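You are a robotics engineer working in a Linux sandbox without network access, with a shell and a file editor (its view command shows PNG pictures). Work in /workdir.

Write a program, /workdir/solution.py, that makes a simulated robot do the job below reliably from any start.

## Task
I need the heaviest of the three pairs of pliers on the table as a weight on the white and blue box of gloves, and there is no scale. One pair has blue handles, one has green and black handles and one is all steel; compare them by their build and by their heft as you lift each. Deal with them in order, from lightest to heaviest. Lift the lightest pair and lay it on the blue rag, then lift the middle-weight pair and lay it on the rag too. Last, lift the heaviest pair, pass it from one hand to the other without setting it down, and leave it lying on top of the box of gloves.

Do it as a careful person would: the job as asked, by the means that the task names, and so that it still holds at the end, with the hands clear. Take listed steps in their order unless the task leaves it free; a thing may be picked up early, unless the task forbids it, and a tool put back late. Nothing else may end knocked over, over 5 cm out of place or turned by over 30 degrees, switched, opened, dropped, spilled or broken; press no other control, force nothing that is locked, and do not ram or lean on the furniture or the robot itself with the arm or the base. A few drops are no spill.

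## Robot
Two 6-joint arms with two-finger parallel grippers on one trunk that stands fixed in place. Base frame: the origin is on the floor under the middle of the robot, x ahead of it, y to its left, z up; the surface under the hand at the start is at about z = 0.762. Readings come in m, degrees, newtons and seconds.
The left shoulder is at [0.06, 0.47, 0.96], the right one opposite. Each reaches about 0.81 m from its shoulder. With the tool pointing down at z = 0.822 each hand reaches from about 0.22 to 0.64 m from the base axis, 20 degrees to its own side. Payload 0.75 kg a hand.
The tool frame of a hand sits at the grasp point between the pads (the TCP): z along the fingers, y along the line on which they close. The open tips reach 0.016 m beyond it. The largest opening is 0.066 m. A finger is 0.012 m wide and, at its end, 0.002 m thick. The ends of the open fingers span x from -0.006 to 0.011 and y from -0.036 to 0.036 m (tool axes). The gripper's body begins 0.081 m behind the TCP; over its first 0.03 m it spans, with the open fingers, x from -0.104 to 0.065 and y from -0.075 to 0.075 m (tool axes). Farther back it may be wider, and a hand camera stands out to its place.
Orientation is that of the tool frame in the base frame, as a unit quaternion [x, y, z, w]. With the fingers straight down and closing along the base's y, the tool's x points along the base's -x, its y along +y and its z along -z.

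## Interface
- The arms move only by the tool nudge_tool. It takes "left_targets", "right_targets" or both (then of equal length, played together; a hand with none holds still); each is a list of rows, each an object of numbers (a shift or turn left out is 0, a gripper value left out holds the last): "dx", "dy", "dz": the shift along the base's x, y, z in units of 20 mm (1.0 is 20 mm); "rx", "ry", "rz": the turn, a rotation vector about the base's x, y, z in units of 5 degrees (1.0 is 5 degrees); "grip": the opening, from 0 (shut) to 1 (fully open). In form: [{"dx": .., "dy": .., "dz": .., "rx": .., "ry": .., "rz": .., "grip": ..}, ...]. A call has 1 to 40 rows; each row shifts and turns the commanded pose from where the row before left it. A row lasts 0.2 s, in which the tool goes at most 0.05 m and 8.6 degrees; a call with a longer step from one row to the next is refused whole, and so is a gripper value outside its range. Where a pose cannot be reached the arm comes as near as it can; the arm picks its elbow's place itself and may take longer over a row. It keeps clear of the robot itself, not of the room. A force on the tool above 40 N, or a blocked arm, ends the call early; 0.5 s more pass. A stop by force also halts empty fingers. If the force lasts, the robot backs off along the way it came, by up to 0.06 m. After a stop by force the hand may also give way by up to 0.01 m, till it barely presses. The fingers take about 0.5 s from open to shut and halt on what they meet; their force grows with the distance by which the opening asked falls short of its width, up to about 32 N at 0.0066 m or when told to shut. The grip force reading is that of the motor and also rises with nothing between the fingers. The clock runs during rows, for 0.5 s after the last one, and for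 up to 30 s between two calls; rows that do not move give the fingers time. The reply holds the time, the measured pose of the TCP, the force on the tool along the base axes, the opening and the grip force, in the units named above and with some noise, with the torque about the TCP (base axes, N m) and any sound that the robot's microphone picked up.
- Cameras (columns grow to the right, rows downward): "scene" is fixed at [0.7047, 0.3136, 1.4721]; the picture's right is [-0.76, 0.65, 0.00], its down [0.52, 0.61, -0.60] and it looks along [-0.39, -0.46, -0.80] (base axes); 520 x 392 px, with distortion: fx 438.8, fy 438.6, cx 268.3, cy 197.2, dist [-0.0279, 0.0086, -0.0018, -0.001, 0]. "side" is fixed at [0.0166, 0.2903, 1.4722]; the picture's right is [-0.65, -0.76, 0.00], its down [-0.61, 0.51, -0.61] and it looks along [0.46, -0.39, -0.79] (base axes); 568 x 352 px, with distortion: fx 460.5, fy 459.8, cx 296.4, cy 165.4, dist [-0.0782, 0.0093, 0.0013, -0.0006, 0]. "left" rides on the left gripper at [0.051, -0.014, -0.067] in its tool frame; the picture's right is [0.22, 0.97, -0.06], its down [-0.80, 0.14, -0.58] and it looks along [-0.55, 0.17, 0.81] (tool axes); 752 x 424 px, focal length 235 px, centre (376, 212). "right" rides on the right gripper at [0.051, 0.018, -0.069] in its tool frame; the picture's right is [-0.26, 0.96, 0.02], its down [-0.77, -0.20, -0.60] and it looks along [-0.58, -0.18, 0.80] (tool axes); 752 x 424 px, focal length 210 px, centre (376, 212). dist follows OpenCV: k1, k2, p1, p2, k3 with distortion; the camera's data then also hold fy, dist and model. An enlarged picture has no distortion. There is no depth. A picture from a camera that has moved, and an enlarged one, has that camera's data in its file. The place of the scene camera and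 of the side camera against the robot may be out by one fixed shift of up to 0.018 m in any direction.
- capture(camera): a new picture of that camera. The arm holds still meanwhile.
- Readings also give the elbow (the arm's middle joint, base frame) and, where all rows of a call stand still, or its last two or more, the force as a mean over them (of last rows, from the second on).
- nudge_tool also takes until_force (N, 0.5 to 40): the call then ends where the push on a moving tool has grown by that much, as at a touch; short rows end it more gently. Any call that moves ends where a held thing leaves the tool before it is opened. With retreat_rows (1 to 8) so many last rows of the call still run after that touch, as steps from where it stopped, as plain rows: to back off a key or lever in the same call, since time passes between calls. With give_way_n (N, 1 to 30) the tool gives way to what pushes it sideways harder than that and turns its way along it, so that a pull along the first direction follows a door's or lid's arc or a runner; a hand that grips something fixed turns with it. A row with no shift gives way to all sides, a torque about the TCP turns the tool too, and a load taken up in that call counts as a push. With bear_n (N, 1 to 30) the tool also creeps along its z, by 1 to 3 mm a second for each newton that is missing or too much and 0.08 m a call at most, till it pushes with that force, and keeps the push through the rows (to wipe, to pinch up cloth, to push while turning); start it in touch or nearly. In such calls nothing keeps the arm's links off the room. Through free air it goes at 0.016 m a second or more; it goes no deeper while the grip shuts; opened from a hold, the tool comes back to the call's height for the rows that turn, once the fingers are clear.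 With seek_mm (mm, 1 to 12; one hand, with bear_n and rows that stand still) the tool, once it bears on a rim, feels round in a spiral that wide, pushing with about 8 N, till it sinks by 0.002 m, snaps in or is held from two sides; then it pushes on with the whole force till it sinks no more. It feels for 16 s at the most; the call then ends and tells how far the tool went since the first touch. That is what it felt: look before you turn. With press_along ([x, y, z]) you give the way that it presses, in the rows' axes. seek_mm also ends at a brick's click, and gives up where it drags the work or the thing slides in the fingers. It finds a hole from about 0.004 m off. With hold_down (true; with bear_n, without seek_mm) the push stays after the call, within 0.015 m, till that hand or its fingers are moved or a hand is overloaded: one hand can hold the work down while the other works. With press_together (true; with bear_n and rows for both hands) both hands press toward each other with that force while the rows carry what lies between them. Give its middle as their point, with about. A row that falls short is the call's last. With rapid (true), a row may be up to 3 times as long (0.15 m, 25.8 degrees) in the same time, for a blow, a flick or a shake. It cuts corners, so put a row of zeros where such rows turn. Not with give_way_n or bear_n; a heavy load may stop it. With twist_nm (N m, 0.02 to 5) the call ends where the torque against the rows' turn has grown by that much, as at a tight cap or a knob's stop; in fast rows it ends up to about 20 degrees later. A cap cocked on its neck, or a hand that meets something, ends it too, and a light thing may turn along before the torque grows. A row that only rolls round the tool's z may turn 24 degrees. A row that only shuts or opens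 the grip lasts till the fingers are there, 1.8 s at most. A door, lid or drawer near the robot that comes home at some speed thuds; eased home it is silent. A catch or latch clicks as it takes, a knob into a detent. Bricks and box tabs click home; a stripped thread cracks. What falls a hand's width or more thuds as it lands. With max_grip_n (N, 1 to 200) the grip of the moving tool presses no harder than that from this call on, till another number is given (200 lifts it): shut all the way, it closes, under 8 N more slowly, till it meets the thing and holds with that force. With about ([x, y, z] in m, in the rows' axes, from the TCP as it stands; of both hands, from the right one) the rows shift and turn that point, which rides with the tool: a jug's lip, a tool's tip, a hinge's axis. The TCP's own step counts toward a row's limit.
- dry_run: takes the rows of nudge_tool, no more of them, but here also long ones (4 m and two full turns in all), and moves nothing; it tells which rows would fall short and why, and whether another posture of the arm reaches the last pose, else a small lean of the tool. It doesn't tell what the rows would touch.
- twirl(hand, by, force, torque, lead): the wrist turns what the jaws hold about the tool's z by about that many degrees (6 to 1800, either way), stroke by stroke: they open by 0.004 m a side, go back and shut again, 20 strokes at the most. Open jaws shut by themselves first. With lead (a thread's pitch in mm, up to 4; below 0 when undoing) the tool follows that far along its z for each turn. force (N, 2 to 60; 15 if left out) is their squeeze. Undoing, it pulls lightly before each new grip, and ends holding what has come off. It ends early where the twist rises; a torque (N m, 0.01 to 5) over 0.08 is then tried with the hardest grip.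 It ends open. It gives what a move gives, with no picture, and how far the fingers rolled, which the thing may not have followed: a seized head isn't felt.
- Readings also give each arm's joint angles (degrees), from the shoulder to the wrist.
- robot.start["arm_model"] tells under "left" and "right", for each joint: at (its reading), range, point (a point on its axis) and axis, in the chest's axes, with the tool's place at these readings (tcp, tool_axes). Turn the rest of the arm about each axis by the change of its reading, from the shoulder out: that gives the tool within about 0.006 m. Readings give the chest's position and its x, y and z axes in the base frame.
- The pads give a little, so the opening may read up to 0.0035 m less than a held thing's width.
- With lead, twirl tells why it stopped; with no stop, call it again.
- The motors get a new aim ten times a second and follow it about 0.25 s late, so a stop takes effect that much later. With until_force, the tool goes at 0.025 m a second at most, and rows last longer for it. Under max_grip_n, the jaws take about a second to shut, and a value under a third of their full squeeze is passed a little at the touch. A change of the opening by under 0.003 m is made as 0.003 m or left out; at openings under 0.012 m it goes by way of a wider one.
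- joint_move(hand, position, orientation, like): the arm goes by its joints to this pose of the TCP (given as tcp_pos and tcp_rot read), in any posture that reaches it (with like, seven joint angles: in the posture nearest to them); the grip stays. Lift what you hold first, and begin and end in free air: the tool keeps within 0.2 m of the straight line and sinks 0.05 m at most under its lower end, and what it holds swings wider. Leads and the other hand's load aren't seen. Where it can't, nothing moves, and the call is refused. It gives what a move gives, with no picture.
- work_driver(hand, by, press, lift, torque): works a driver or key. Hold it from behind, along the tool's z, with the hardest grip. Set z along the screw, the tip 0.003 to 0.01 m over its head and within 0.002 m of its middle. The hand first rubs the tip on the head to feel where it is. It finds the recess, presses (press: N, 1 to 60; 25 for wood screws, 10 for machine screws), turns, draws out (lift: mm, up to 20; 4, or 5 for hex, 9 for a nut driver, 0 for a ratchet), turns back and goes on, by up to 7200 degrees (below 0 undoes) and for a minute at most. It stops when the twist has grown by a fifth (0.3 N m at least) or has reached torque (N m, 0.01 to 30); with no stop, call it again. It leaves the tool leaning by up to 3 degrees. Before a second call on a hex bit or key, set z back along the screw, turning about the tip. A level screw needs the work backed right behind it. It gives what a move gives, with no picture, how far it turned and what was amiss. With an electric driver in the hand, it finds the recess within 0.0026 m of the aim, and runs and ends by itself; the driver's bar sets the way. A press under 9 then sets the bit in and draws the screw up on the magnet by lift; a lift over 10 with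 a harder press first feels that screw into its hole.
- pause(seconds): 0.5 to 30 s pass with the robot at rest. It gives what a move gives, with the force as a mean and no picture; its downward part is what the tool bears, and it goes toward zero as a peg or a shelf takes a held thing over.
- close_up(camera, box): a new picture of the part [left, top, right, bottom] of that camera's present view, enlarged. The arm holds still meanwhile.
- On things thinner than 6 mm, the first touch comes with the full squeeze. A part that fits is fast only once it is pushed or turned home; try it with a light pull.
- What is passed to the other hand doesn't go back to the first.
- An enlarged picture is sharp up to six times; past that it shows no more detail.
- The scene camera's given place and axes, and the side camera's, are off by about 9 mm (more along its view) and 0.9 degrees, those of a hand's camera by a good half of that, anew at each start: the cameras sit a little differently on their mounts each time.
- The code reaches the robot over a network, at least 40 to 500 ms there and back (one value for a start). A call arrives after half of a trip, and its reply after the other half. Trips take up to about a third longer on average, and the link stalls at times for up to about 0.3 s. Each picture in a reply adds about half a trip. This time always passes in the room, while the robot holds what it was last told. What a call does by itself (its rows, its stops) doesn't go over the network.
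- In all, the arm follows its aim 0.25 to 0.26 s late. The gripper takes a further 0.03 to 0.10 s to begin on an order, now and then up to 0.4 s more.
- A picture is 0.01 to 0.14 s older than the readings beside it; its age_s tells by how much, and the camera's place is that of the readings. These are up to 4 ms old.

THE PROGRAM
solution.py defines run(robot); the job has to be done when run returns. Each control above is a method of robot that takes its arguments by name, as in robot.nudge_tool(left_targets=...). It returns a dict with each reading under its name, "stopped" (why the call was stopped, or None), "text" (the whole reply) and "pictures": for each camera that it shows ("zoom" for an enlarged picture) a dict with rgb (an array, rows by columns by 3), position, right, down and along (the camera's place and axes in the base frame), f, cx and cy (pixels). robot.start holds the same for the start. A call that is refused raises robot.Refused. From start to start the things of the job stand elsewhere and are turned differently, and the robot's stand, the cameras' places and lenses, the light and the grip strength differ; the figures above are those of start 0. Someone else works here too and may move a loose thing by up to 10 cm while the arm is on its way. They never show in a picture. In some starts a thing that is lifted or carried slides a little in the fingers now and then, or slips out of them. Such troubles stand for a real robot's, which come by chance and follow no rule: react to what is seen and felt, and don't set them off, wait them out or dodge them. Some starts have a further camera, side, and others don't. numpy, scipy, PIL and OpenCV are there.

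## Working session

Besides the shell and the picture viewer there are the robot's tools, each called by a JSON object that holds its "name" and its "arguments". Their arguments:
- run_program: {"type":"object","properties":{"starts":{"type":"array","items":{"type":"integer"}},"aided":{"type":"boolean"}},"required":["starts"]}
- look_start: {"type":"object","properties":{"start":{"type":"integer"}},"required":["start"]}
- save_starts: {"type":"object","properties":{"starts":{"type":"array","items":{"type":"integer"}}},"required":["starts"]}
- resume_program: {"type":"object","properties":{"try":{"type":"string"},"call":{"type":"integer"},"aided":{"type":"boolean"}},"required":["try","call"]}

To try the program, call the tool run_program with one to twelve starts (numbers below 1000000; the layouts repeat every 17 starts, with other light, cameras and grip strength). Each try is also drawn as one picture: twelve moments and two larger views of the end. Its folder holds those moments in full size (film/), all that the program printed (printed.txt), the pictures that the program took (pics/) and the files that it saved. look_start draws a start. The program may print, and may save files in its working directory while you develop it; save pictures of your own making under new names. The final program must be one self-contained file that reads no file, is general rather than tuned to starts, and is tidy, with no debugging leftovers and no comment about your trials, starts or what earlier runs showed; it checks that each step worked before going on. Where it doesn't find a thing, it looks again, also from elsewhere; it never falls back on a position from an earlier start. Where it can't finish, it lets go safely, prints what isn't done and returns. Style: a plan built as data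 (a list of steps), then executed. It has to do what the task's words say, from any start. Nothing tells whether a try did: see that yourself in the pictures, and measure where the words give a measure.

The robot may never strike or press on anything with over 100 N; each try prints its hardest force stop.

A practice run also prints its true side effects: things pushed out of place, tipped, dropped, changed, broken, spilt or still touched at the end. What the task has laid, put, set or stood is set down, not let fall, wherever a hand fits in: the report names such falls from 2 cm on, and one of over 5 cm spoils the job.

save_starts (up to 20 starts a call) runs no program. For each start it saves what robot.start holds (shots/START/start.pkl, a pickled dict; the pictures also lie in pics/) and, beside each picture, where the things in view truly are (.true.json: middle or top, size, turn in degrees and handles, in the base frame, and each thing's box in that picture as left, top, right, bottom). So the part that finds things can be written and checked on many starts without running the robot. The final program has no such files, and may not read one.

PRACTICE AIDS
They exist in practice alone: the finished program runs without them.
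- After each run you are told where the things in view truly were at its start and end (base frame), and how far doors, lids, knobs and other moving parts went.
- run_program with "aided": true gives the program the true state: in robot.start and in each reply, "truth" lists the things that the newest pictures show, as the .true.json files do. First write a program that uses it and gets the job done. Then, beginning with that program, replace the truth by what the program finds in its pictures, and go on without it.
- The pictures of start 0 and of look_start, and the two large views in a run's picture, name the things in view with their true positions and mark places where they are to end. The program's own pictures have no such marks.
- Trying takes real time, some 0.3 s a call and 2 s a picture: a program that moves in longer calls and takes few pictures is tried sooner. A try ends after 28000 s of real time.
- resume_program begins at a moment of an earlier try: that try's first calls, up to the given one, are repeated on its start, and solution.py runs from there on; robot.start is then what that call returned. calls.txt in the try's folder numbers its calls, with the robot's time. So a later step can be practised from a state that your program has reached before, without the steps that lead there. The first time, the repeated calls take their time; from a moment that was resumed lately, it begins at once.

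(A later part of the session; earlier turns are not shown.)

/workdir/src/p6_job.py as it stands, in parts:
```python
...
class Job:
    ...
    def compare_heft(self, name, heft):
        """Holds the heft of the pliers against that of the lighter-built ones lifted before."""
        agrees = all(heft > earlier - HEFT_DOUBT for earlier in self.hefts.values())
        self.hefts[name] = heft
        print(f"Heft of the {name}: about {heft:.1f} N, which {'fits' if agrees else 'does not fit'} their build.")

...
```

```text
truly, at the start (base frame, m): small blue pliers middle [0.422, 0.063, 0.769], turned -110.0 degrees; blue rag middle [0.402, 0.216, 0.768], its own corners [[0.313, 0.288, 0.768], [0.33, 0.132, 0.768], [0.486, 0.146, 0.771], [0.47, 0.302, 0.769]], 100% lying open; green handled pliers middle [0.309, 0.05, 0.77], turned 45.0 degrees; multitool pliers middle [0.589, -0.005, 0.773], turned 105.0 degrees; box of nitrile gloves middle [0.361, -0.13, 0.798], turned 35.0 degrees; small blue pliers handle middle [0.429, 0.051, 0.769], turned to 0.0 degrees (shut 0.0, open 32.0); medium flat screwdriver bit middle [0.482, -0.278, 0.77], turned 134.0 degrees; cleaner spray trigger middle [0.592, 0.323, 0.946], turned to -0.0 degrees (shut 0.0, open 20.0); green handled pliers handle middle [0.307, 0.065, 0.77], turned to 0.0 degrees (shut 0.0, open 32.0); black reel crank middle [0.617, -0.163, 0.777], turned to 0.0 degrees (shut 0.0, open 360.0); large cross screwdriver bit middle [0.489, -0.303, 0.77], turned -176.0 degrees; bit extension middle [0.503, -0.304, 0.772], turned -88.0 degrees; folded used tissue middle [0.402, -0.323, 0.77], its own corners [[0.396, -0.29, 0.768], [0.393, -0.291, 0.768], [0.393, -0.291, 0.768], [0.396, -0.291, 0.769]], 29%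 lying open; sandpaper sheet middle [0.567, -0.271, 0.765], its own corners [[0.566, -0.214, 0.765], [0.51, -0.276, 0.765], [0.568, -0.328, 0.765], [0.624, -0.267, 0.765]], 100% lying open; black reel middle [0.669, -0.139, 0.814], turned 81.0 degrees; black reel bail middle [0.678, -0.071, 0.807], turned to 0.0 degrees (shut 0.0, open 100.0)
truly, at the end (base frame, m): small blue pliers middle [0.371, 0.218, 0.774], turned 94.0 degrees; blue rag middle [0.402, 0.216, 0.768], its own corners [[0.313, 0.288, 0.768], [0.33, 0.132, 0.768], [0.486, 0.146, 0.771], [0.47, 0.302, 0.769]], 100% lying open; green handled pliers middle [0.429, 0.214, 0.774], turned -73.0 degrees; multitool pliers middle [0.37, -0.155, 0.839], turned 54.0 degrees; box of nitrile gloves middle [0.362, -0.129, 0.798], turned 35.0 degrees; greasy tissue shred middle [0.302, -0.479, 0.77], turned -130.0 degrees; greasy tissue wad middle [0.335, -0.502, 0.77]; red screwdriver middle [0.368, -0.532, 0.774], turned -179.0 degrees; greasy tissue shred middle [0.361, -0.459, 0.77], turned -173.0 degrees; sandpaper strip middle [0.349, -0.481, 0.767], turned -138.0 degrees; sandpaper strip middle [0.313, -0.509, 0.767], turned -126.0 degrees; greasy tissue shred middle [0.376, -0.49, 0.771], turned -172.0 degrees; aluminium work tray middle [0.39, -0.442, 0.778], turned -90.0 degrees; sandpaper strip middle [0.306, -0.546, 0.768], turned -54.0 degrees; greasy tissue shred middle [0.398, -0.446, 0.769], turned 163.0 degrees; long bamboo skewer middle [0.366, -0.533, 0.769], turned -153.0 degrees
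truly, parts that move: small blue pliers handle turns from 0 (shut) to 32 (open) degrees: 0 at the start, 0 to 0 on the way, -0 at the end; cleaner spray trigger turns from 0 (shut) to 20 (open) degrees: -0 at the start, -0 to -0 on the way, -0 at the end; green handled pliers handle turns from 0 (shut) to 32 (open) degrees: 0 at the start, 0 to 0 on the way, -0 at the end; black reel crank turns from 0 (shut) to 360 (open) degrees: 0 at the start, 0 to 0 on the way, 0 at the end; black reel bail turns from 0 (shut) to 100 (open) degrees: 0 at the start, 0 to 0 on the way, 0 at the end; multitool handle turns from 42 (shut) to 0 (open) degrees: 0 at the start, 0 to 13.7 on the way, 0 at the end; black reel drag knob turns from 0 (shut) to 270 (open) degrees: 90 at the start, 90 to 90 on the way, 90 at the end; black reel spool turns from 0 (shut) to 360 (open) degrees: -0 at the start, -0 to -0 on the way, -0 at the end

start 43: the program ran to its end; ended at 413 s after 220 calls; force stops 0; side effects: none; picture: runs/012_start43/film.png
truly, at the start (base frame, m): small blue pliers middle [0.392, 0.038, 0.759], turned 76.0 degrees; blue rag middle [0.408, 0.185, 0.759], its own corners [[0.315, 0.252, 0.759], [0.34, 0.096, 0.759], [0.495, 0.119, 0.762], [0.47, 0.274, 0.759]], 100% lying open; green handled pliers middle [0.334, 0.025, 0.76], turned -109.0 degrees; multitool pliers middle [0.58, 0.104, 0.764], turned 122.0 degrees; box of nitrile gloves middle [0.501, -0.142, 0.789], turned -2.0 degrees; cleaner spray trigger middle [0.641, 0.264, 0.936], turned to -0.0 degrees (shut 0.0, open 20.0); small blue pliers handle middle [0.384, 0.049, 0.759], turned to 0.0 degrees (shut 0.0, open 32.0); cleaner spray middle [0.616, 0.245, 0.868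], turned -143.0 degrees; green handled pliers handle middle [0.342, 0.013, 0.76], turned to 0.0 degrees (shut 0.0, open 32.0); multitool handle middle [0.609, 0.149, 0.764], turned to 0.0 degrees (shut 42.0, open 0.0); jar lid middle [0.741, 0.13, 0.851], turned -27.0 degrees; waste oil jar middle [0.741, 0.13, 0.805], turned -27.0 degrees; folded used tissue middle [0.438, -0.354, 0.76], its own corners [[0.431, -0.321, 0.758], [0.428, -0.322, 0.758], [0.428, -0.322, 0.759], [0.431, -0.322, 0.759]], 29% lying open
truly, at the end (base frame, m): small blue pliers middle [0.406, 0.218, 0.764], turned -172.0 degrees; blue rag middle [0.406, 0.183, 0.759], its own corners [[0.314, 0.25, 0.759], [0.34, 0.095, 0.759], [0.494, 0.119, 0.761], [0.466, 0.274, 0.759]], 100% lying open; green handled pliers middle [0.416, 0.153, 0.764], turned 7.0 degrees; multitool pliers middle [0.502, -0.111, 0.83], turned -150.0 degrees; box of nitrile gloves middle [0.502, -0.144, 0.789], turned -2.0 degrees; greasy tissue shred middle [0.347, -0.515, 0.76], turned -127.0 degrees; greasy tissue shred middle [0.406, -0.491, 0.761], turned -170.0 degrees; greasy tissue wad middle [0.382, -0.536, 0.761]; sandpaper strip middle [0.395, -0.514, 0.758], turned -135.0 degrees; sandpaper strip middle [0.361, -0.544, 0.758], turned -123.0 degrees; aluminium work tray middle [0.434, -0.473, 0.768], turned -87.0 degrees; greasy tissue shred middle [0.422, -0.522, 0.761], turned -168.0 degrees; greasy tissue shred middle [0.441, -0.476, 0.759], turned 166.0 degrees; red screwdriver middle [0.416, -0.564, 0.764], turned -176.0 degrees; sandpaper strip middle [0.439, -0.51, 0.758], turned -156.0 degrees; sandpaper strip middle [0.355, -0.582, 0.758], turned -51.0 degrees
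truly, parts that move: cleaner spray trigger turns from 0 (shut) to 20 (open) degrees: -0 at the start, -0 to -0 on the way, -0 at the end; small blue pliers handle turns from 0 (shut) to 32 (open) degrees: 0 at the start, 0 to 0 on the way, -0 at the end; green handled pliers handle turns from 0 (shut) to 32 (open) degrees: 0 at the start, 0 to 0 on the way, -0 at the end; multitool handle turns from 42 (shut) to 0 (open) degrees: 0 at the start, 0 to 11.8 on the way, 0 at the end; black reel crank turns from 0 (shut) to 360 (open) degrees: 0 at the start, 0 to 0 on the way, 0 at the end; black reel bail turns from 0 (shut) to 100 (open) degrees: 0 at the start, 0 to 0 on the way, 0 at the end; black reel rotor turns from 0 (shut) to 360 (open) degrees: 0 at the start, 0 to 0 on the way, 0 at the end; black reel spool turns from 0 (shut) to 360 (open) degrees: -0 at the start, -0 to -0 on the way, -0 at the end

start 45: the program ran to its end; ended at 373 s after 232 calls; force stops 0; side effects: none; picture: runs/012_start45/film.png
truly, at the start (base frame, m): small blue pliers middle [0.415, 0.0, 0.768], turned 78.0 degrees; blue rag middle [0.44, 0.2, 0.768], its own corners [[0.357, 0.278, 0.768], [0.362, 0.121, 0.768], [0.519, 0.123, 0.771], [0.514, 0.28, 0.768]], 100% lying open; green handled pliers middle [0.464, 0.035, 0.769], turned 82.0 degrees; multitool pliers middle [0.575, 0.044, 0.773], turned 108.0 degrees; box of nitrile gloves middle [0.426, -0.155, 0.798], turned 165.0 degrees; small blue pliers handle middle [0.407, 0.011, 0.769], turned to 0.0 degrees (shut 0.0, open 32.0); green handled pliers handle middle [0.454, 0.045, 0.769], turned to 0.0 degrees (shut 0.0, open 32.0); multitool handle middle [0.614, 0.081, 0.773], turned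 to 0.0 degrees (shut 42.0, open 0.0); folded used tissue middle [0.402, -0.338, 0.769], its own corners [[0.398, -0.305, 0.767], [0.395, -0.305, 0.767], [0.395, -0.306, 0.768], [0.398, -0.305, 0.768]], 29% lying open; medium flat screwdriver bit middle [0.485, -0.299, 0.77], turned 130.0 degrees; large cross screwdriver bit middle [0.49, -0.324, 0.77], turned -180.0 degrees; bit extension middle [0.504, -0.326, 0.771], turned -92.0 degrees; jar lid middle [0.739, 0.111, 0.86], turned -90.0 degrees; cleaner spray middle [0.738, 0.23, 0.877], turned -134.0 degrees
truly, at the end (base frame, m): small blue pliers middle [0.415, 0.201, 0.773], turned 101.0 degrees; blue rag middle [0.437, 0.203, 0.768], its own corners [[0.356, 0.278, 0.768], [0.359, 0.124, 0.768], [0.515, 0.129, 0.771], [0.511, 0.283, 0.768]], 100% lying open; green handled pliers middle [0.472, 0.21, 0.773], turned 96.0 degrees; multitool pliers middle [0.413, -0.179, 0.839], turned 4.0 degrees; box of nitrile gloves middle [0.426, -0.155, 0.798], turned 165.0 degrees; greasy tissue shred middle [0.291, -0.486, 0.77], turned -134.0 degrees; greasy tissue shred middle [0.352, -0.47, 0.77], turned -177.0 degrees; greasy tissue wad middle [0.322, -0.511, 0.77]; sandpaper strip middle [0.338, -0.492, 0.767], turned -142.0 degrees; sandpaper strip middle [0.3, -0.517, 0.767], turned -130.0 degrees; aluminium work tray middle [0.382, -0.456, 0.777], turned -94.0 degrees; greasy tissue shred middle [0.364, -0.503, 0.77], turned -176.0 degrees; red screwdriver middle [0.353, -0.543, 0.773], turned 177.0 degrees; greasy tissue shred middle [0.389, -0.46, 0.768], turned 159.0 degrees; sandpaper strip middle [0.383, -0.493, 0.767], turned -163.0 degrees; sandpaper strip middle [0.29, -0.554, 0.767], turned -59.0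 degrees
truly, parts that move: small blue pliers handle turns from 0 (shut) to 32 (open) degrees: 0 at the start, 0 to 0 on the way, -0 at the end; green handled pliers handle turns from 0 (shut) to 32 (open) degrees: 0 at the start, 0 to 0 on the way, -0 at the end; multitool handle turns from 42 (shut) to 0 (open) degrees: 0 at the start, 0 to 0.3 on the way, 0.1 at the end; black reel crank turns from 0 (shut) to 360 (open) degrees: 0 at the start, 0 to 0 on the way, 0 at the end; black reel bail turns from 0 (shut) to 100 (open) degrees: 0 at the start, 0 to 0 on the way, 0 at the end; cleaner spray trigger turns from 0 (shut) to 20 (open) degrees: -0 at the start, -0 to -0 on the way, -0 at the end; black reel drag knob turns from 0 (shut) to 270 (open) degrees: 90 at the start, 90 to 90 on the way, 90 at the end; black reel spool turns from 0 (shut) to 360 (open) degrees: -0 at the start, -0 to -0 on the way, -0 at the end

start 46: the program ran to its end; ended at 515 s after 305 calls; force stops 0; side effects: none; picture: runs/012_start46/film.png
truly, at the start (base frame, m): small blue pliers middle [0.469, -0.037, 0.76], turned 0.0 degrees; blue rag middle [0.44, 0.158, 0.759], its own corners [[0.354, 0.233, 0.759], [0.365, 0.076, 0.759], [0.522, 0.085, 0.762], [0.511, 0.241, 0.76]], 100% lying open; green handled pliers middle [0.47, -0.003, 0.761], turned 9.0 degrees; multitool pliers middle [0.606, 0.056, 0.764], turned 152.0 degrees; box of nitrile gloves middle [0.436, -0.194, 0.789], turned 149.0 degrees; green handled pliers handle middle [0.478, 0.01, 0.761], turned to 0.0 degrees (shut 0.0, open 32.0); small blue pliers handle middle [0.477, -0.027, 0.76], turned to 0.0 degrees (shut 0.0, open 32.0); cleaner spray trigger middle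 [0.652, 0.258, 0.936], turned to -0.0 degrees (shut 0.0, open 20.0); multitool handle middle [0.609, 0.11, 0.764], turned to 0.0 degrees (shut 42.0, open 0.0); cleaner spray middle [0.65, 0.227, 0.869], turned -94.0 degrees; folded used tissue middle [0.422, -0.381, 0.76], its own corners [[0.417, -0.348, 0.758], [0.414, -0.348, 0.759], [0.414, -0.349, 0.759], [0.417, -0.348, 0.76]], 29% lying open; medium flat screwdriver bit middle [0.503, -0.339, 0.761], turned 132.0 degrees; large cross screwdriver bit middle [0.509, -0.364, 0.761], turned -178.0 degrees; bit extension middle [0.523, -0.365, 0.763], turned -90.0 degrees; open reel housing middle [0.474, -0.44, 0.767], turned -118.0 degrees; sandpaper sheet middle [0.589, -0.335, 0.756], its own corners [[0.589, -0.278, 0.756], [0.532, -0.337, 0.756], [0.588, -0.392, 0.756], [0.645, -0.332, 0.756]], 100% lying open
truly, at the end (base frame, m): small blue pliers middle [0.403, 0.159, 0.764], turned -98.0 degrees; blue rag middle [0.43, 0.161, 0.759], its own corners [[0.353, 0.24, 0.759], [0.352, 0.086, 0.759], [0.501, 0.087, 0.762], [0.509, 0.234, 0.76]], 96% lying open; green handled pliers middle [0.451, 0.156, 0.765], turned -76.0 degrees; multitool pliers middle [0.419, -0.216, 0.83], turned -11.0 degrees; box of nitrile gloves middle [0.436, -0.194, 0.789], turned 149.0 degrees; greasy tissue shred middle [0.316, -0.533, 0.761], turned -132.0 degrees; greasy tissue shred middle [0.376, -0.515, 0.761], turned -175.0 degrees; aluminium work tray middle [0.406, -0.499, 0.768], turned -92.0 degrees; sandpaper strip middle [0.363, -0.537, 0.758], turned -140.0 degrees; greasy tissue wad middle [0.349, -0.557, 0.761]; greasy tissue shred middle [0.413, -0.503, 0.76], turned 161.0 degrees; sandpaper strip middle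 [0.327, -0.564, 0.758], turned -128.0 degrees; folded used tissue middle [0.422, -0.381, 0.76], its own corners [[0.417, -0.348, 0.758], [0.414, -0.348, 0.759], [0.414, -0.349, 0.759], [0.417, -0.348, 0.76]], 29% lying open; greasy tissue shred middle [0.39, -0.547, 0.761], turned -174.0 degrees; red screwdriver middle [0.38, -0.588, 0.764], turned 179.0 degrees; sandpaper strip middle [0.408, -0.536, 0.758], turned -161.0 degrees
truly, parts that move: green handled pliers handle turns from 0 (shut) to 32 (open) degrees: 0 at the start, 0 to 0 on the way, -0 at the end; small blue pliers handle turns from 0 (shut) to 32 (open) degrees: 0 at the start, 0 to 5.1 on the way, -0 at the end; cleaner spray trigger turns from 0 (shut) to 20 (open) degrees: -0 at the start, -0 to -0 on the way, -0 at the end; multitool handle turns from 42 (shut) to 0 (open) degrees: 0 at the start, 0 to 2.8 on the way, 0 at the end; black reel crank turns from 0 (shut) to 360 (open) degrees: 0 at the start, 0 to 0 on the way, 0 at the end

start 47: the program ran to its end; ended at 337 s after 224 calls; force stops 0; side effects: none; picture: runs/012_start47/film.png
truly, at the start (base frame, m): small blue pliers middle [0.463, 0.265, 0.765], turned -147.0 degrees; blue rag middle [0.42, 0.381, 0.764], its own corners [[0.328, 0.45, 0.764], [0.351, 0.295, 0.764], [0.506, 0.314, 0.767], [0.485, 0.469, 0.764]], 100% lying open; green handled pliers middle [0.359, 0.225, 0.766], turned 109.0 degrees; multitool pliers middle [0.582, 0.303, 0.769], turned 37.0 degrees; box of nitrile gloves middle [0.525, 0.027, 0.794], turned 23.0 degrees; folded used tissue middle [0.439, -0.157, 0.765], its own corners [[0.432, -0.125, 0.763], [0.429, -0.125, 0.764], [0.429, -0.126, 0.764], [0.432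, -0.125, 0.765]], 29% lying open; medium flat screwdriver bit middle [0.518, -0.11, 0.766], turned 136.0 degrees; large cross screwdriver bit middle [0.525, -0.134, 0.766], turned -174.0 degrees; bit extension middle [0.54, -0.135, 0.767], turned -86.0 degrees; green handled pliers handle middle [0.345, 0.23, 0.766], turned to 0.0 degrees (shut 0.0, open 32.0); open reel housing middle [0.495, -0.212, 0.772], turned -114.0 degrees; sandpaper sheet middle [0.602, -0.1, 0.761], its own corners [[0.599, -0.043, 0.761], [0.546, -0.106, 0.761], [0.606, -0.156, 0.761], [0.659, -0.093, 0.761]], 100% lying open; small blue pliers handle middle [0.461, 0.251, 0.765], turned to 0.0 degrees (shut 0.0, open 32.0); aluminium work tray middle [0.432, -0.277, 0.773], turned -88.0 degrees; greasy tissue shred middle [0.44, -0.28, 0.765], turned 165.0 degrees; greasy tissue shred middle [0.404, -0.294, 0.766], turned -171.0 degrees
truly, at the end (base frame, m): small blue pliers middle [0.381, 0.378, 0.769], turned -62.0 degrees; blue rag middle [0.42, 0.381, 0.764], its own corners [[0.328, 0.451, 0.764], [0.35, 0.295, 0.764], [0.506, 0.314, 0.767], [0.485, 0.47, 0.764]], 100% lying open; green handled pliers middle [0.451, 0.388, 0.77], turned 95.0 degrees; multitool pliers middle [0.48, 0.012, 0.835], turned -58.0 degrees; box of nitrile gloves middle [0.522, 0.027, 0.794], turned 23.0 degrees; sandpaper strip middle [0.334, -0.431, 0.763], turned -62.0 degrees; sandpaper strip middle [0.336, -0.424, 0.763], turned -57.0 degrees; sandpaper strip middle [0.325, -0.408, 0.764], turned -52.0 degrees; sandpaper strip middle [0.345, -0.426, 0.763], turned -117.0 degrees; sandpaper strip middle [0.331, -0.4, 0.764], turned -59.0 degrees; sandpaper strip middle [0.347, -0.412, 0.764],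 turned -161.0 degrees; sandpaper strip middle [0.351, -0.401, 0.763], turned -99.0 degrees; sandpaper strip middle [0.335, -0.388, 0.763], turned -100.0 degrees; sandpaper strip middle [0.351, -0.384, 0.764], turned -52.0 degrees; sandpaper strip middle [0.361, -0.39, 0.763], turned -162.0 degrees; small blue pliers handle middle [0.395, 0.375, 0.769], turned to 0.0 degrees (shut 0.0, open 32.0)
truly, parts that move: green handled pliers handle turns from 0 (shut) to 32 (open) degrees: 0 at the start, 0 to 0 on the way, -0 at the end; small blue pliers handle turns from 0 (shut) to 32 (open) degrees: 0 at the start, 0 to 0 on the way, 0 at the end; cleaner spray trigger turns from 0 (shut) to 20 (open) degrees: -0 at the start, -0 to -0 on the way, -0 at the end; multitool handle turns from 42 (shut) to 0 (open) degrees: 0 at the start, 0 to 42 on the way, 42 at the end; black reel drag knob turns from 0 (shut) to 270 (open) degrees: 90 at the start, 90 to 90 on the way, 90 at the end; black reel crank turns from 0 (shut) to 360 (open) degrees: 0 at the start, 0 to 0 on the way, 0 at the end

start 48: the program ran to its end; ended at 358 s after 226 calls; force stops 0; side effects: none; picture: runs/012_start48/film.png
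truly, at the start (base frame, m): small blue pliers middle [0.423, 0.009, 0.766], turned -93.0 degrees; blue rag middle [0.407, 0.173, 0.765], its own corners [[0.324, 0.252, 0.765], [0.329, 0.094, 0.765], [0.485, 0.097, 0.768], [0.481, 0.254, 0.765]], 100% lying open; green handled pliers middle [0.317, 0.021, 0.766], turned -12.0 degrees; multitool pliers middle [0.561, 0.085, 0.77], turned -92.0 degrees; box of nitrile gloves middle [0.39, -0.145, 0.795], turned -3.0 degrees; green handled pliers handle middle [0.328, 0.03, 0.766], turned to 0.0 degrees (shut 0.0, open 32.0); small blue pliers handle middle [0.433, 0.0, 0.766], turned to 0.0 degrees (shut 0.0, open 32.0); medium flat screwdriver bit middle [0.451, -0.326, 0.767], turned 130.0 degrees; folded used tissue middle [0.368, -0.365, 0.766], its own corners [[0.364, -0.332, 0.764], [0.362, -0.332, 0.764], [0.361, -0.332, 0.765], [0.364, -0.332, 0.765]], 29% lying open; cleaner spray trigger middle [0.683, 0.216, 0.942], turned to -0.0 degrees (shut 0.0, open 20.0); large cross screwdriver bit middle [0.456, -0.351, 0.767], turned -180.0 degrees; multitool handle middle [0.511, 0.064, 0.77], turned to 0.0 degrees (shut 42.0, open 0.0); bit extension middle [0.47, -0.353, 0.768], turned -92.0 degrees; sandpaper sheet middle [0.536, -0.325, 0.762], its own corners [[0.54, -0.268, 0.762], [0.479, -0.325, 0.762], [0.533, -0.382, 0.762], [0.593, -0.324, 0.762]], 100% lying open; open reel housing middle [0.418, -0.425, 0.772], turned -120.0 degrees; black reel crank middle [0.59, -0.281, 0.773], turned to 0.0 degrees (shut 0.0, open 360.0)
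truly, at the end (base frame, m): small blue pliers middle [0.37, 0.174, 0.77], turned -85.0 degrees; blue rag middle [0.405, 0.175, 0.765], its own corners [[0.321, 0.254, 0.765], [0.327, 0.097, 0.765], [0.483, 0.099, 0.768], [0.479, 0.256, 0.765]], 100% lying open; green handled pliers middle [0.429, 0.168, 0.77], turned -87.0 degrees; multitool pliers middle [0.392, -0.122, 0.836], turned -160.0 degrees; box of nitrile gloves middle [0.389, -0.144, 0.795], turned -3.0 degrees; greasy tissue shred middle [0.318, -0.497, 0.767], turned -177.0 degrees; aluminium work tray middle [0.348, -0.482, 0.774], turned -94.0 degrees; greasy tissue shred middle [0.355, -0.487, 0.765], turned 159.0 degrees; greasy tissue shred middle [0.257, -0.513, 0.767], turned -134.0 degrees; sandpaper strip middle [0.304, -0.519, 0.764], turned -142.0 degrees; greasy tissue shred middle [0.33, -0.529, 0.767], turned -176.0 degrees; greasy tissue wad middle [0.288, -0.538, 0.767]; sandpaper strip middle [0.349, -0.52, 0.764], turned -163.0 degrees; sandpaper strip middle [0.266, -0.544, 0.764], turned -130.0 degrees; spool shaft middle [0.363, -0.53, 0.766], turned -144.0 degrees; red screwdriver middle [0.319, -0.57, 0.77], turned 177.0 degrees
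truly, parts that move: green handled pliers handle turns from 0 (shut) to 32 (open) degrees: 0 at the start, 0 to 0 on the way, 0 at the end; small blue pliers handle turns from 0 (shut) to 32 (open) degrees: 0 at the start, 0 to 0 on the way, 0 at the end; cleaner spray trigger turns from 0 (shut) to 20 (open) degrees: -0 at the start, -0 to -0 on the way, -0 at the end; multitool handle turns from 42 (shut) to 0 (open) degrees: 0 at the start, 0 to 1 on the way, 1 at the end; black reel crank turns from 0 (shut) to 360 (open) degrees: 0 at the start, 0 to 0 on the way, 0 at the end; black reel bail turns from 0 (shut) to 100 (open) degrees: 0 at the start, 0 to 0 on the way, 0 at the end; black reel spool turns from 0 (shut) to 360 (open) degrees: -0 at the start, -0 to -0 on the way, -0 at the end; black reel rotor turns from 0 (shut) to 360 (open) degrees: 0 at the start, 0 to 0 on the way, 0 at the end

start 49: the program ran to its end; ended at 409 s after 259 calls; force stops 0; side effects: none; picture: runs/012_start49/film.png
truly, at the start (base frame, m): small blue pliers middle [0.422, 0.034, 0.761], turned -95.0 degrees; blue rag middle [0.39, 0.182, 0.76], its own corners [[0.305, 0.259, 0.76], [0.314, 0.102, 0.76], [0.47, 0.108, 0.763], [0.462, 0.265, 0.76]], 100% lying open; green handled pliers middle [0.345, 0.007, 0.762], turned -42.0 degrees; multitool pliers middle [0.545, 0.062, 0.765], turned -180.0 degrees; box of nitrile gloves middle [0.436, -0.167, 0.79], turned 139.0 degrees; cleaner spray trigger middle [0.637, 0.283, 0.937], turned to -0.0 degrees (shut 0.0, open 20.0); cleaner spray middle [0.609, 0.269, 0.869], turned -153.0 degrees; multitool handle middle [0.522, 0.11, 0.765], turned to 0.0 degrees (shut 42.0, open 0.0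); small blue pliers handle middle [0.431, 0.024, 0.761], turned to 0.0 degrees (shut 0.0, open 32.0); green handled pliers handle middle [0.359, 0.01, 0.762], turned to 0.0 degrees (shut 0.0, open 32.0); medium flat screwdriver bit middle [0.446, -0.315, 0.762], turned 131.0 degrees; folded used tissue middle [0.364, -0.356, 0.761], its own corners [[0.36, -0.323, 0.759], [0.357, -0.323, 0.76], [0.357, -0.324, 0.76], [0.36, -0.324, 0.761]], 29% lying open; large cross screwdriver bit middle [0.452, -0.34, 0.762], turned -178.0 degrees; bit extension middle [0.466, -0.342, 0.763], turned -91.0 degrees; jar lid middle [0.684, 0.052, 0.852], turned -37.0 degrees; black reel crank middle [0.595, -0.206, 0.768], turned to 0.0 degrees (shut 0.0, open 360.0)
truly, at the end (base frame, m): small blue pliers middle [0.422, 0.188, 0.765], turned 113.0 degrees; blue rag middle [0.39, 0.183, 0.76], its own corners [[0.304, 0.259, 0.76], [0.314, 0.102, 0.76], [0.47, 0.109, 0.763], [0.462, 0.265, 0.761]], 100% lying open; green handled pliers middle [0.352, 0.17, 0.766], turned -78.0 degrees; multitool pliers middle [0.419, -0.166, 0.831], turned -13.0 degrees; box of nitrile gloves middle [0.436, -0.167, 0.79], turned 139.0 degrees; aluminium work tray middle [0.347, -0.474, 0.769], turned -93.0 degrees; greasy tissue shred middle [0.317, -0.49, 0.762], turned -176.0 degrees; greasy tissue shred middle [0.354, -0.478, 0.761], turned 160.0 degrees; cover screw middle [0.365, -0.471, 0.761], turned -163.0 degrees; cover screw middle [0.376, -0.466, 0.761], turned 162.0 degrees; sandpaper strip middle [0.304, -0.512, 0.759], turned -141.0 degrees; greasy tissue shred middle [0.33, -0.522, 0.762], turned -174.0 degrees; greasy tissue shred middle [0.361, -0.501, 0.76], turned -143.0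 degrees; greasy tissue shred middle [0.257, -0.507, 0.762], turned -133.0 degrees; greasy tissue wad middle [0.289, -0.531, 0.762]; sandpaper strip middle [0.349, -0.511, 0.759], turned -162.0 degrees
truly, parts that move: cleaner spray trigger turns from 0 (shut) to 20 (open) degrees: -0 at the start, -0 to -0 on the way, -0 at the end; multitool handle turns from 42 (shut) to 0 (open) degrees: 0 at the start, 0 to 42 on the way, 42 at the end; small blue pliers handle turns from 0 (shut) to 32 (open) degrees: 0 at the start, 0 to 0 on the way, 0 at the end; green handled pliers handle turns from 0 (shut) to 32 (open) degrees: 0 at the start, 0 to 0 on the way, -0 at the end; black reel crank turns from 0 (shut) to 360 (open) degrees: 0 at the start, 0 to 0 on the way, 0 at the end; black reel bail turns from 0 (shut) to 100 (open) degrees: 0 at the start, 0 to 0 on the way, 0 at the end; black reel spool turns from 0 (shut) to 360 (open) degrees: -0 at the start, -0 to -0 on the way, -0 at the end; black reel rotor turns from 0 (shut) to 360 (open) degrees: 0 at the start, 0 to 0 on the way, 0 at the end

start 50: the program ran to its end; ended at 451 s after 275 calls; force stops 0; side effects: none; picture: runs/012_start50/film.png
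truly, at the start (base frame, m): small blue pliers middle [0.318, 0.136, 0.761], turned -168.0 degrees; blue rag middle [0.371, 0.265, 0.76], its own corners [[0.275, 0.327, 0.76], [0.309, 0.173, 0.761], [0.462, 0.205, 0.763], [0.429, 0.358, 0.761]], 100% lying open; green handled pliers middle [0.311, 0.073, 0.762], turned -29.0 degrees; multitool pliers middle [0.485, 0.135, 0.765], turned -3.0 degrees; box of nitrile gloves middle [0.402, -0.064, 0.79], turned 1.0 degrees; green handled pliers handle middle [0.324, 0.079, 0.762], turned to 0.0 degrees (shut 0.0, open 32.0); small blue pliers handle middle [0.311, 0.124, 0.761], turned to 0.0 degrees (shut 0.0, open 32.0); cleaner spray trigger middle [0.616, 0.364, 0.938], turned to -0.0 degrees (shut 0.0, open 20.0); folded used tissue middle [0.432, -0.271, 0.762], its own corners [[0.422, -0.239, 0.76], [0.419, -0.239, 0.76], [0.419, -0.24, 0.76], [0.422, -0.239, 0.761]], 29% lying open; medium flat screwdriver bit middle [0.506, -0.217, 0.763], turned 141.0 degrees; multitool handle middle [0.505, 0.085, 0.765], turned to 0.0 degrees (shut 42.0, open 0.0); cleaner spray middle [0.605, 0.336, 0.87], turned -112.0 degrees; large cross screwdriver bit middle [0.515, -0.241, 0.763], turned -169.0 degrees; bit extension middle [0.53, -0.24, 0.764], turned -82.0 degrees; sandpaper sheet middle [0.59, -0.201, 0.758], its own corners [[0.582, -0.144, 0.758], [0.534, -0.211, 0.758], [0.597, -0.257, 0.758], [0.646, -0.19, 0.758]], 100% lying open; open reel housing middle [0.492, -0.321, 0.768], turned -110.0 degrees
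truly, at the end (base frame, m): small blue pliers middle [0.345, 0.255, 0.766], turned -80.0 degrees; blue rag middle [0.374, 0.269, 0.761], its own corners [[0.278, 0.33, 0.76], [0.312, 0.177, 0.761], [0.464, 0.214, 0.763], [0.431, 0.361, 0.761]], 100% lying open; green handled pliers middle [0.4, 0.267, 0.766], turned -75.0 degrees; multitool pliers middle [0.379, -0.069, 0.831], turned 3.0 degrees; box of nitrile gloves middle [0.402, -0.064, 0.79], turned 1.0 degrees; greasy tissue shred middle [0.349, -0.437, 0.762], turned -124.0 degrees; sandpaper strip middle [0.364, -0.465, 0.76], turned -120.0 degrees; greasy tissue wad middle [0.385, -0.456, 0.762]; red screwdriver middle [0.421, -0.482, 0.766], turned -172.0 degrees; sandpaper strip middle [0.345, -0.509, 0.76], turned -96.0 degrees; sandpaper strip middle [0.361, -0.503, 0.76], turned -48.0 degrees; sandpaper strip middle [0.342, -0.521, 0.76], turned -55.0 degrees; sandpaper strip middle [0.337, -0.529, 0.76], turned -48.0 degrees; sandpaper strip middle [0.397, -0.434, 0.76], turned -131.0 degrees; sandpaper strip middle [0.371, -0.509, 0.76], turned -157.0 degrees; sandpaper strip middle [0.362, -0.52, 0.76], turned -95.0 degrees
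truly, parts that move: green handled pliers handle turns from 0 (shut) to 32 (open) degrees: 0 at the start, 0 to 0 on the way, -0 at the end; small blue pliers handle turns from 0 (shut) to 32 (open) degrees: 0 at the start, 0 to 0 on the way, 0 at the end; cleaner spray trigger turns from 0 (shut) to 20 (open) degrees: -0 at the start, -0 to -0 on the way, -0 at the end; multitool handle turns from 42 (shut) to 0 (open) degrees: 0 at the start, 0 to 42 on the way, 41.5 at the end; black reel crank turns from 0 (shut) to 360 (open) degrees: 0 at the start, 0 to 0 on the way, 0 at the end
```

```bash
cd /workdir; for d in runs/012*; do echo "== $d: $(grep Heft $d/dev.txt | sed 's/.*about //; s/ N, which//; s/ their build.//' | tr '\n' ' ') $(grep 'real s' $d/dev.txt)"; grep 'While\|Not done\|Shifting' $d/dev.txt | cut -c1-170; done
```

```text
== runs/012_start34: 2.2 fits 1.6 fits 4.2 fits  [230] real s 580 cpu 51
== runs/012_start35: -0.0 fits 3.2 fits 4.0 fits  [230] real s 545 cpu 51
== runs/012_start39: 0.2 fits 1.1 fits 4.8 fits  [237] real s 654 cpu 55
[206] While trying to lay the heaviest pliers on the box of gloves: the box of gloves no longer lay in the same place.
== runs/012_start42: 1.0 fits 2.3 fits 3.2 fits  [256] real s 520 cpu 54
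[60] While trying to lift the lightest pliers: the left arm stopped in row 2 (left hand): the held thing left the tool; the commanded pose is now the measured one.
== runs/012_start43: -1.1 fits 2.0 fits 4.4 fits  [220] real s 615 cpu 43
== runs/012_start45: 0.6 fits 0.9 fits 4.4 fits  [232] real s 582 cpu 51
== runs/012_start46: 1.0 fits 1.6 fits 4.2 fits  [305] real s 846 cpu 75
[90] While trying to lay the lightest pliers on the rag: the pliers slipped out of the left hand.
[217] While trying to lift the heaviest pliers: the all-steel pliers no longer lay in the same place.
== runs/012_start47: 0.3 fits 0.7 fits 3.9 fits  [224] real s 450 cpu 41
== runs/012_start48: 0.8 fits 2.2 fits 2.7 fits  [226] real s 530 cpu 45
== runs/012_start49: 0.8 fits 1.7 fits 4.1 fits  [259] real s 587 cpu 48
[59] While trying to lift the lightest pliers: the fingers shut to 0 mm instead of 25 mm.
== runs/012_start50: 1.7 fits 1.1 fits 4.5 fits  [275] real s 728 cpu 67
[183] While trying to pass the heaviest pliers to the other hand: the right hand did not see the free handle within its reach.
[223] While trying to lay the heaviest pliers on the box of gloves: the box of gloves no longer lay in the same place.
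[231] While trying to lay the heaviest pliers on the box of gloves: the box of gloves no longer lay in the same place.
[239] While trying to lay the heaviest pliers on the box of gloves: the box of gloves no longer lay in the same place.
```

```bash
cd /workdir && cp solution.py v/sol_012.py; sh() { awk -F'[][]' -v a=$2 -v b=$3 '$2>=a && $2<=b' runs/012_start$1/dev.txt | grep -v 'heft\|settle' | cut -c1-210; echo; }; sh 39 200 208; sh 42 40 62; sh 49 38 62; sh 50 172 240 | grep -v note; sh 46 214 222
```

```text
[201]    cands [(0.84, 0.85), (0.58, 0.77), (0.84, 0.85), (0.83, 0.85), (0.63, 0.77)]
[201]    look ('all-steel pliers', 1) (array([ 0.3, -0.3, -0.4,  1.7, -3.2,  3.8]), 'hinge -1 m 0.84 sh 0.85')
[203]    cands [(0.29, 0.39), (1.43, 0.29), (1.43, 0.29), (1.43, 0.29)]
[203]    look ('box of gloves', 0) (array([12.8, 28. , -9.6,  0. ,  0. ,  2.3]), 'hinge 0 m 1.43 sh 0.29')
[206]    look ('box of gloves', 0) (array([ 0.9, -3.5, -1.4,  0. ,  0. , -0.5]), 'hinge 0 m 1.16 sh 0.31')
[206]    note box of gloves [ 0.3754 -0.0653  0.7666] 21 size 1.015 hinge 0 m 1.16 sh 0.31
[206]    error right [ 4.7002 24.7008  4.5511]
[206] While trying to lay the heaviest pliers on the box of gloves: the box of gloves no longer lay in the same place.

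[45]    look ('blue-handled pliers', 0) (array([ 5.1,  3.3, -6.1,  0. ,  0. , -1.7]), 'hinge 0 m 1.10 sh 1.00')
[47]    look ('blue-handled pliers', 0) (array([ 1.6,  0.6, -0.9,  0. ,  0. , -0.3]), 'hinge 0 m 1.06 sh 1.00')
[47]    note blue-handled pliers [0.431  0.0902 0.7762] -111 size 0.963 hinge 0 m 1.06 sh 1.00
[47]    error left [-1.3845  7.5812  6.9716]
[58]    feel [11.5  8.8  4.6  2.4 -0.2 -1.4 -3.4 -4.8 -4.8 -4.8] [ 0.   0.1  4.8  0.   0.1 -0.1] [-8.5  7.9  3.6]
[60] While trying to lift the lightest pliers: the left arm stopped in row 2 (left hand): the held thing left the tool; the commanded pose is now the measured one.

[43]    look ('blue-handled pliers', 0) (array([2.1, 7. , 4.2, 0. , 0. , 1.9]), 'hinge 0 m 1.15 sh 1.00')
[45]    look ('blue-handled pliers', 0) (array([ 0.7, -0.8, -1.7,  0. ,  0. ,  0.1]), 'hinge 0 m 1.15 sh 1.00')
[45]    note blue-handled pliers [0.4219 0.057  0.7636] -94 size 0.964 hinge 0 m 1.15 sh 1.00
[45]    error left [-5.9375  3.4081 -2.4778]
[57]    feel [11.1 10.3  7.2  3.4 -1.3 -1.7 -3.1 -6.6 -6.7 -7.  -7. ] [ 1.8 -1.   7.  -0.4 -0.2 -0.1] [-11.4  13.2   1.3]
[59]    clasp 0.0 0.0255 24.0
[59] While trying to lift the lightest pliers: the fingers shut to 0 mm instead of 25 mm.

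[172]    cands [(1.12, 0.62), (1.13, 0.62), (1.12, 0.62), (1.12, 0.62), (1.03, 0.64)]
[172]    look ('all-steel pliers', 0) (array([ 0.6, -0.4,  0.1,  2.2, -1. ,  0.3]), 'hinge -2 m 1.13 sh 0.62')
[172]    meeting 2.34 (array([0.3752, 0.0586, 0.9419]), array([ 0.128 , -0.9598,  0.25  ]), 'at 29,28 lean 0 cant 0 half 1 spare 20 camx 0.8')
[177]    cands [(0.27, 0.63), (1.01, 0.28), (1.01, 0.28), (0.98, 0.27), (1.08, 0.3)]
[177]    look ('all-steel pliers', 0) (array([ 0.,  0., -0.,  0.,  0., -0.]), 'hinge 0 m 1.11 sh 0.98')
[181]    cands [(0.5, 0.94), (0.92, 0.94), (0.92, 0.94), (0.91, 0.94), (0.75, 0.93), (0.73, 0.93), (0.74, 0.93)]
[181]    look ('all-steel pliers', 1) (array([  4.4, -23.6, -16.9,  -1.7,   5.1, -20.8]), 'hinge -42 m 0.92 sh 0.94')
[183]    cands [(0.81, 0.83), (0.38, 0.96), (0.38, 0.91), (0.36, 0.96), (0.33, 0.97), (0.36, 0.96), (0.35, 0.92)]
[183]    look ('all-steel pliers', 1) (array([-4.2, -0.6,  5. ,  3.6, -4. ,  2.6]), 'hinge -42 m 0.81 sh 0.83')
[183] While trying to pass the heaviest pliers to the other hand: the right hand did not see the free handle within its reach.
[187]    cands [(0.29, 0.62), (1.01, 0.28), (1.04, 0.29), (0.99, 0.28), (1.0, 0.3)]
[187]    look ('all-steel pliers', 0) (array([ 0., -0.,  0.,  0.,  0., -0.]), 'hinge 0 m 1.11 sh 0.98')
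[187]    meeting 4.22 (array([0.3572, 0.0686, 0.9633]), array([ 0.1952, -0.9499,  0.2442]), 'at 38,34 lean -12 cant 0 half 1 spare 20 camx 0.8')
[192]    cands [(0.29, 0.63), (0.99, 0.28), (0.96, 0.28), (0.99, 0.28), (1.01, 0.31)]
[192]    look ('all-steel pliers', 0) (array([ 5.1, 18.7, -4.3, -0.5,  6. , 22.8]), 'hinge -42 m 1.01 sh 0.31')
[192]    meeting 4.59 (array([0.3604, 0.0555, 0.9852]), array([-0.1472, -0.9676,  0.2053]), 'at 38,34 lean -12 cant 0 half 1 spare 20 camx 0.8')
[195]    cands [(0.64, 0.29), (0.78, 0.64), (0.85, 0.64), (0.92, 0.62), (0.87, 0.64)]
[195]    look ('all-steel pliers', 0) (array([-11.2, -15.9,   1.8,   2.9,  -7.3, -22. ]), 'hinge 0 m 0.92 sh 0.62')
[199]    look ('all-steel pliers', 1) (array([ -2.9,   2.6, -11.2,   1.9,  -4.4,   2. ]), 'hinge 0 m 0.97 sh 0.89')
[201]    cands [(0.87, 0.74), (0.87, 0.74), (0.87, 0.74), (0.79, 0.74), (0.6, 0.73), (0.32, 0.78), (0.35, 0.8)]
[201]    look ('all-steel pliers', 1) (array([-1.5,  0.7,  0.7, -3.6,  5.7, -1.1]), 'hinge 0 m 0.87 sh 0.74')
[209]    clasp 0.0199 0.0163 33.2
[211] Done: pass the heaviest pliers to the other hand.
[212]    cands [(0.67, 0.53), (0.74, 0.57), (0.73, 0.57), (0.71, 0.51), (0.74, 0.57)]
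[212]    look ('all-steel pliers', 1) (array([ 6. ,  4.5, -4.7,  8.4, -5.9,  1.3]), 'hinge 0 m 0.74 sh 0.57')
[219]    cands [(0.39, 0.55), (0.72, 0.66), (0.72, 0.66), (0.53, 0.62), (0.7, 0.62)]
[219]    look ('all-steel pliers', 1) (array([ 5.3, 13.4, -7.4, -5.9, -2.7, 23.3]), 'hinge -42 m 0.72 sh 0.66')
[221]    cands [(0.87, 0.67), (0.86, 0.67), (0.87, 0.67), (0.84, 0.67), (0.86, 0.67)]
[221]    look ('all-steel pliers', 1) (array([ 0.6,  0.3, -4.1,  3.3, -0.9, -0.5]), 'hinge -42 m 0.87 sh 0.67')
[223]    cands [(0.59, 0.11), (0.55, 0.38), (0.54, 0.37), (0.59, 0.43)]
[223]    look ('box of gloves', 0) None
[223] While trying to lay the heaviest pliers on the box of gloves: the box of gloves no longer lay in the same place.
[226]    find box of gloves 1.07 [ 0.4128 -0.0748  0.8092]
[227]    cands [(0.87, 0.66), (0.87, 0.66), (0.87, 0.66), (0.85, 0.66), (0.87, 0.66)]
[227]    look ('all-steel pliers', 1) (array([ 0.6,  0.3, -4.1,  3.2, -0.9, -0.5]), 'hinge -42 m 0.87 sh 0.66')
[229]    cands [(0.87, 0.66), (0.86, 0.65), (0.85, 0.66), (0.85, 0.66), (0.87, 0.66)]
[229]    look ('all-steel pliers', 1) (array([ 0.5,  0.3, -4.1,  3.3, -1. , -0.6]), 'hinge -42 m 0.87 sh 0.66')
[231]    cands [(0.6, 0.1), (0.54, 0.37), (0.5, 0.37), (0.61, 0.42)]
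[231]    look ('box of gloves', 0) None
[231] While trying to lay the heaviest pliers on the box of gloves: the box of gloves no longer lay in the same place.
[234]    find box of gloves 0.96 [ 0.4127 -0.0748  0.8092]
[235]    cands [(0.87, 0.66), (0.85, 0.65), (0.87, 0.66), (0.85, 0.65), (0.87, 0.66)]
[235]    look ('all-steel pliers', 1) (array([ 0.5,  0.3, -4.1,  3.1, -0.9, -0.6]), 'hinge -42 m 0.87 sh 0.66')
[237]    cands [(0.87, 0.67), (0.86, 0.65), (0.87, 0.67), (0.87, 0.67), (0.87, 0.67)]
[237]    look ('all-steel pliers', 1) (array([ 0.2,  0.6, -4.2,  1.3, -2.4, -1.1]), 'hinge -42 m 0.87 sh 0.67')
[239]    cands [(0.62, 0.1), (0.56, 0.38), (0.53, 0.37), (0.56, 0.38)]
[239]    look ('box of gloves', 0) None
[239] While trying to lay the heaviest pliers on the box of gloves: the box of gloves no longer lay in the same place.

[215]    cands [(0.66, 1.0), (0.84, 1.0), (0.72, 1.0), (0.64, 1.0), (1.25, 1.0), (0.72, 1.0), (1.24, 1.0)]
[215]    look ('all-steel pliers', 1) (array([-9.2,  6.9, 22.1,  0. ,  0. , -7. ]), 'hinge 0 m 1.25 sh 1.00')
[217]    look ('all-steel pliers', 0) (array([-1.7, -2. ,  0.4,  0. ,  0. ,  0.5]), 'hinge 0 m 1.15 sh 0.99')
[217]    note all-steel pliers [0.6492 0.0531 0.7416] 157 size 0.948 hinge 0 m 1.15 sh 0.99
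[217]    error left [ 26.1894  -1.6992 -24.8697]
[217] While trying to lift the heaviest pliers: the all-steel pliers no longer lay in the same place.
[221]    take all-steel pliers 4.94 ('left', 'at 25,25 lean -22 cant 18 half 1 spare 24 camx -0.7')
```

```bash
cd /workdir && cat tr.py; python3 tr.py runs/012_start49 55 62 | cut -c1-230; python3 tr.py runs/012_start42 56 63 | cut -c1-230; sh() { awk -F'[][]' -v a=$2 -v b=$3 '$2>=a && $2<=b' runs/012_start$1/dev.txt | grep -v 'heft\|settle' | cut -c1-210; echo; }; grep 'take blue\|clasp' runs/012_start4[29]/dev.txt; sh 49 60 64;  sh 42 61 66; grep 'find all-steel' runs/012_start46/dev.txt; sh 46 218 240
```

```text
exec(open('/workdir/off.py').read())
st,log=pickle.load(open(sys.argv[1]+'/log.pkl','rb'));a,b=int(sys.argv[2]),int(sys.argv[3]);key=sys.argv[4] if len(sys.argv)>4 else 'multi'
for i,(n,k,r) in list(enumerate(log))[a:b]:
    if isinstance(r,str): print(i,n,'REFUSED',r);continue
    if n=='nudge_tool':
        s='left' if 'left_targets' in k else 'right';rows=k[s+'_targets']
        print(i,s[0],len(rows),'g' if 'grip' in rows[0] else '','t',r['t'],r[s+'_tcp_pos'],'F',r['left_wrist_force'],r['right_wrist_force'],'w',r['left_gripper_width'],r['right_gripper_width'],r['stopped'] or '',r.get('sound','') or '')
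    else: print(i,n,[(t['centre'],t.get('yaw'),t.get('tilt'),t.get('now')) for t in r.get('truth',[]) if key in t['name']])
55 l 1  t 99.8 [0.4247, 0.0323, 0.775] F [-10.2, 12.0, 1.9] [12.2, 3.0, 5.4] w 0.049 0.0659  
56 l 1  t 100.7 [0.4245, 0.0323, 0.775] F [-11.4, 13.2, 1.3] [11.8, 3.8, 4.7] w 0.049 0.0659  
57 l 1  t 101.6 [0.4233, 0.033, 0.7768] F [-7.7, 8.9, -4.1] [12.1, 2.5, 4.6] w 0.049 0.0659  
58 l 2 g t 103.0 [0.426, 0.0315, 0.782] F [8.5, -9.6, -1.6] [11.8, 1.9, 6.2] w 0.0 0.0659  
59 l 1  t 103.9 [0.426, 0.0315, 0.782] F [8.5, -8.9, -1.1] [12.4, 2.6, 5.8] w 0.0 0.0659  
60 r 1  t 104.8 [0.303, -0.4372, 1.0532] F [8.9, -8.9, -1.5] [12.4, 0.5, 5.5] w 0.0 0.0659  
61 l 2 g t 107.0 [0.426, 0.0315, 0.782] F [-3.5, 4.4, 0.5] [12.6, 2.8, 5.8] w 0.0141 0.0659  
56 l 1  t 96.1 [0.4244, 0.0618, 0.7804] F [-8.1, 8.2, 3.5] [12.1, 2.0, 3.1] w 0.049 0.0659  
57 l 1  t 96.8 [0.4244, 0.0618, 0.7804] F [-8.5, 7.9, 3.6] [13.1, 1.7, 3.1] w 0.049 0.0659  
58 l 1  t 97.7 [0.4216, 0.0646, 0.7804] F [-7.1, 7.3, -2.1] [12.8, 2.8, 3.6] w 0.049 0.0659  
59 l 2 g t 99.3 [0.4238, 0.0637, 0.7851] F [-7.2, 7.8, 0.1] [3.5, -0.9, 3.0] w 0.0 0.0659 stopped in row 2 (left hand): the held thing left the tool; the commanded pose is now the measured one 
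60 l 1  t 100.1 [0.4238, 0.0637, 0.7851] F [-8.0, 7.1, -0.8] [2.6, -0.1, 3.1] w 0.0 0.0659  
61 r 1  t 100.8 [0.3039, -0.4592, 1.0583] F [-8.8, 7.5, 0.5] [3.1, 0.2, 1.6] w 0.0 0.0659  
62 l 2 g t 102.4 [0.4238, 0.0637, 0.7851] F [-4.6, 6.2, -0.4] [2.1, -0.1, 2.8] w 0.0141 0.0659  
runs/012_start42/dev.txt:[35]    take blue-handled pliers 0.01 ('left', 'at 29,-0 lean -12 cant 0 half 0 spare 24 camx 1.0')
runs/012_start42/dev.txt:[66]    take blue-handled pliers 1.88 ('left', 'at 18,-0 lean -12 cant 0 half 0 spare 24 camx 1.0')
runs/012_start42/dev.txt:[88]    clasp 0.0209 0.0197 29.4
runs/012_start42/dev.txt:[142]    clasp 0.0296 0.0291 29.7
runs/012_start42/dev.txt:[196]    clasp 0.0143 0.0137 29.9
runs/012_start42/dev.txt:[220]    clasp 0.0144 0.0147 29.9
runs/012_start49/dev.txt:[33]    take blue-handled pliers 0.02 ('left', 'at 29,-0 lean -12 cant 0 half 0 spare 24 camx 1.0')
runs/012_start49/dev.txt:[59]    clasp 0.0 0.0255 24.0
runs/012_start49/dev.txt:[64]    take blue-handled pliers 1.92 ('left', 'at 18,-0 lean -12 cant 0 half 0 spare 24 camx 1.0')
runs/012_start49/dev.txt:[87]    clasp 0.0196 0.0197 33.0
runs/012_start49/dev.txt:[144]    clasp 0.0268 0.0287 33.2
runs/012_start49/dev.txt:[200]    clasp 0.0143 0.0147 33.5
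runs/012_start49/dev.txt:[222]    clasp 0.0144 0.0132 33.0
[64]    find blue-handled pliers 1.35 [0.417  0.0266 0.7673]
[64]    note blue-handled pliers [0.4223 0.0473 0.7636] -104 size 0.964 hinge 0 m 1.05 sh 1.00
[64]    take blue-handled pliers 1.92 ('left', 'at 18,-0 lean -12 cant 0 half 0 spare 24 camx 1.0')

[66]    find blue-handled pliers 1.32 [0.4198 0.0633 0.78  ]
[66]    note blue-handled pliers [0.4269 0.0835 0.7762] -109 size 0.963 hinge 0 m 1.02 sh 1.00
[66]    take blue-handled pliers 1.88 ('left', 'at 18,-0 lean -12 cant 0 half 0 spare 24 camx 1.0')

[32]    find all-steel pliers 0.61 [0.5702 0.0667 0.7495]
[33]    find all-steel pliers 0.57 [ 0.4926 -0.144   0.7493]
[34]    find all-steel pliers 0.63 [0.5709 0.0671 0.7496]
[35]    find all-steel pliers 0.58 [ 0.4929 -0.1443  0.7493]
[39]    find all-steel pliers 0.88 [0.5994 0.0685 0.7492]
[95]    find all-steel pliers 1.12 [0.6112 0.0786 0.7492]
[304]    find all-steel pliers 0.51 [ 0.452  -0.2153  0.8176]
[305]    find all-steel pliers 0.97 [ 0.45   -0.2129  0.8291]
[221]    take all-steel pliers 4.94 ('left', 'at 25,25 lean -22 cant 18 half 1 spare 24 camx -0.7')
[229]    look ('all-steel pliers', 0) (array([ 1.1,  2.5,  1.1,  0. ,  0. , -0.4]), 'hinge 0 m 1.18 sh 0.99')
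[232]    look ('all-steel pliers', 0) (array([-1.7, -1.8, -2.1,  0. ,  0. ,  0.9]), 'hinge 0 m 1.16 sh 0.97')
[232]    note all-steel pliers [0.6494 0.0534 0.7416] 157 size 0.948 hinge 0 m 1.16 sh 0.97
[232]    error left [ 25.9051  -0.8358 -23.9175]
```

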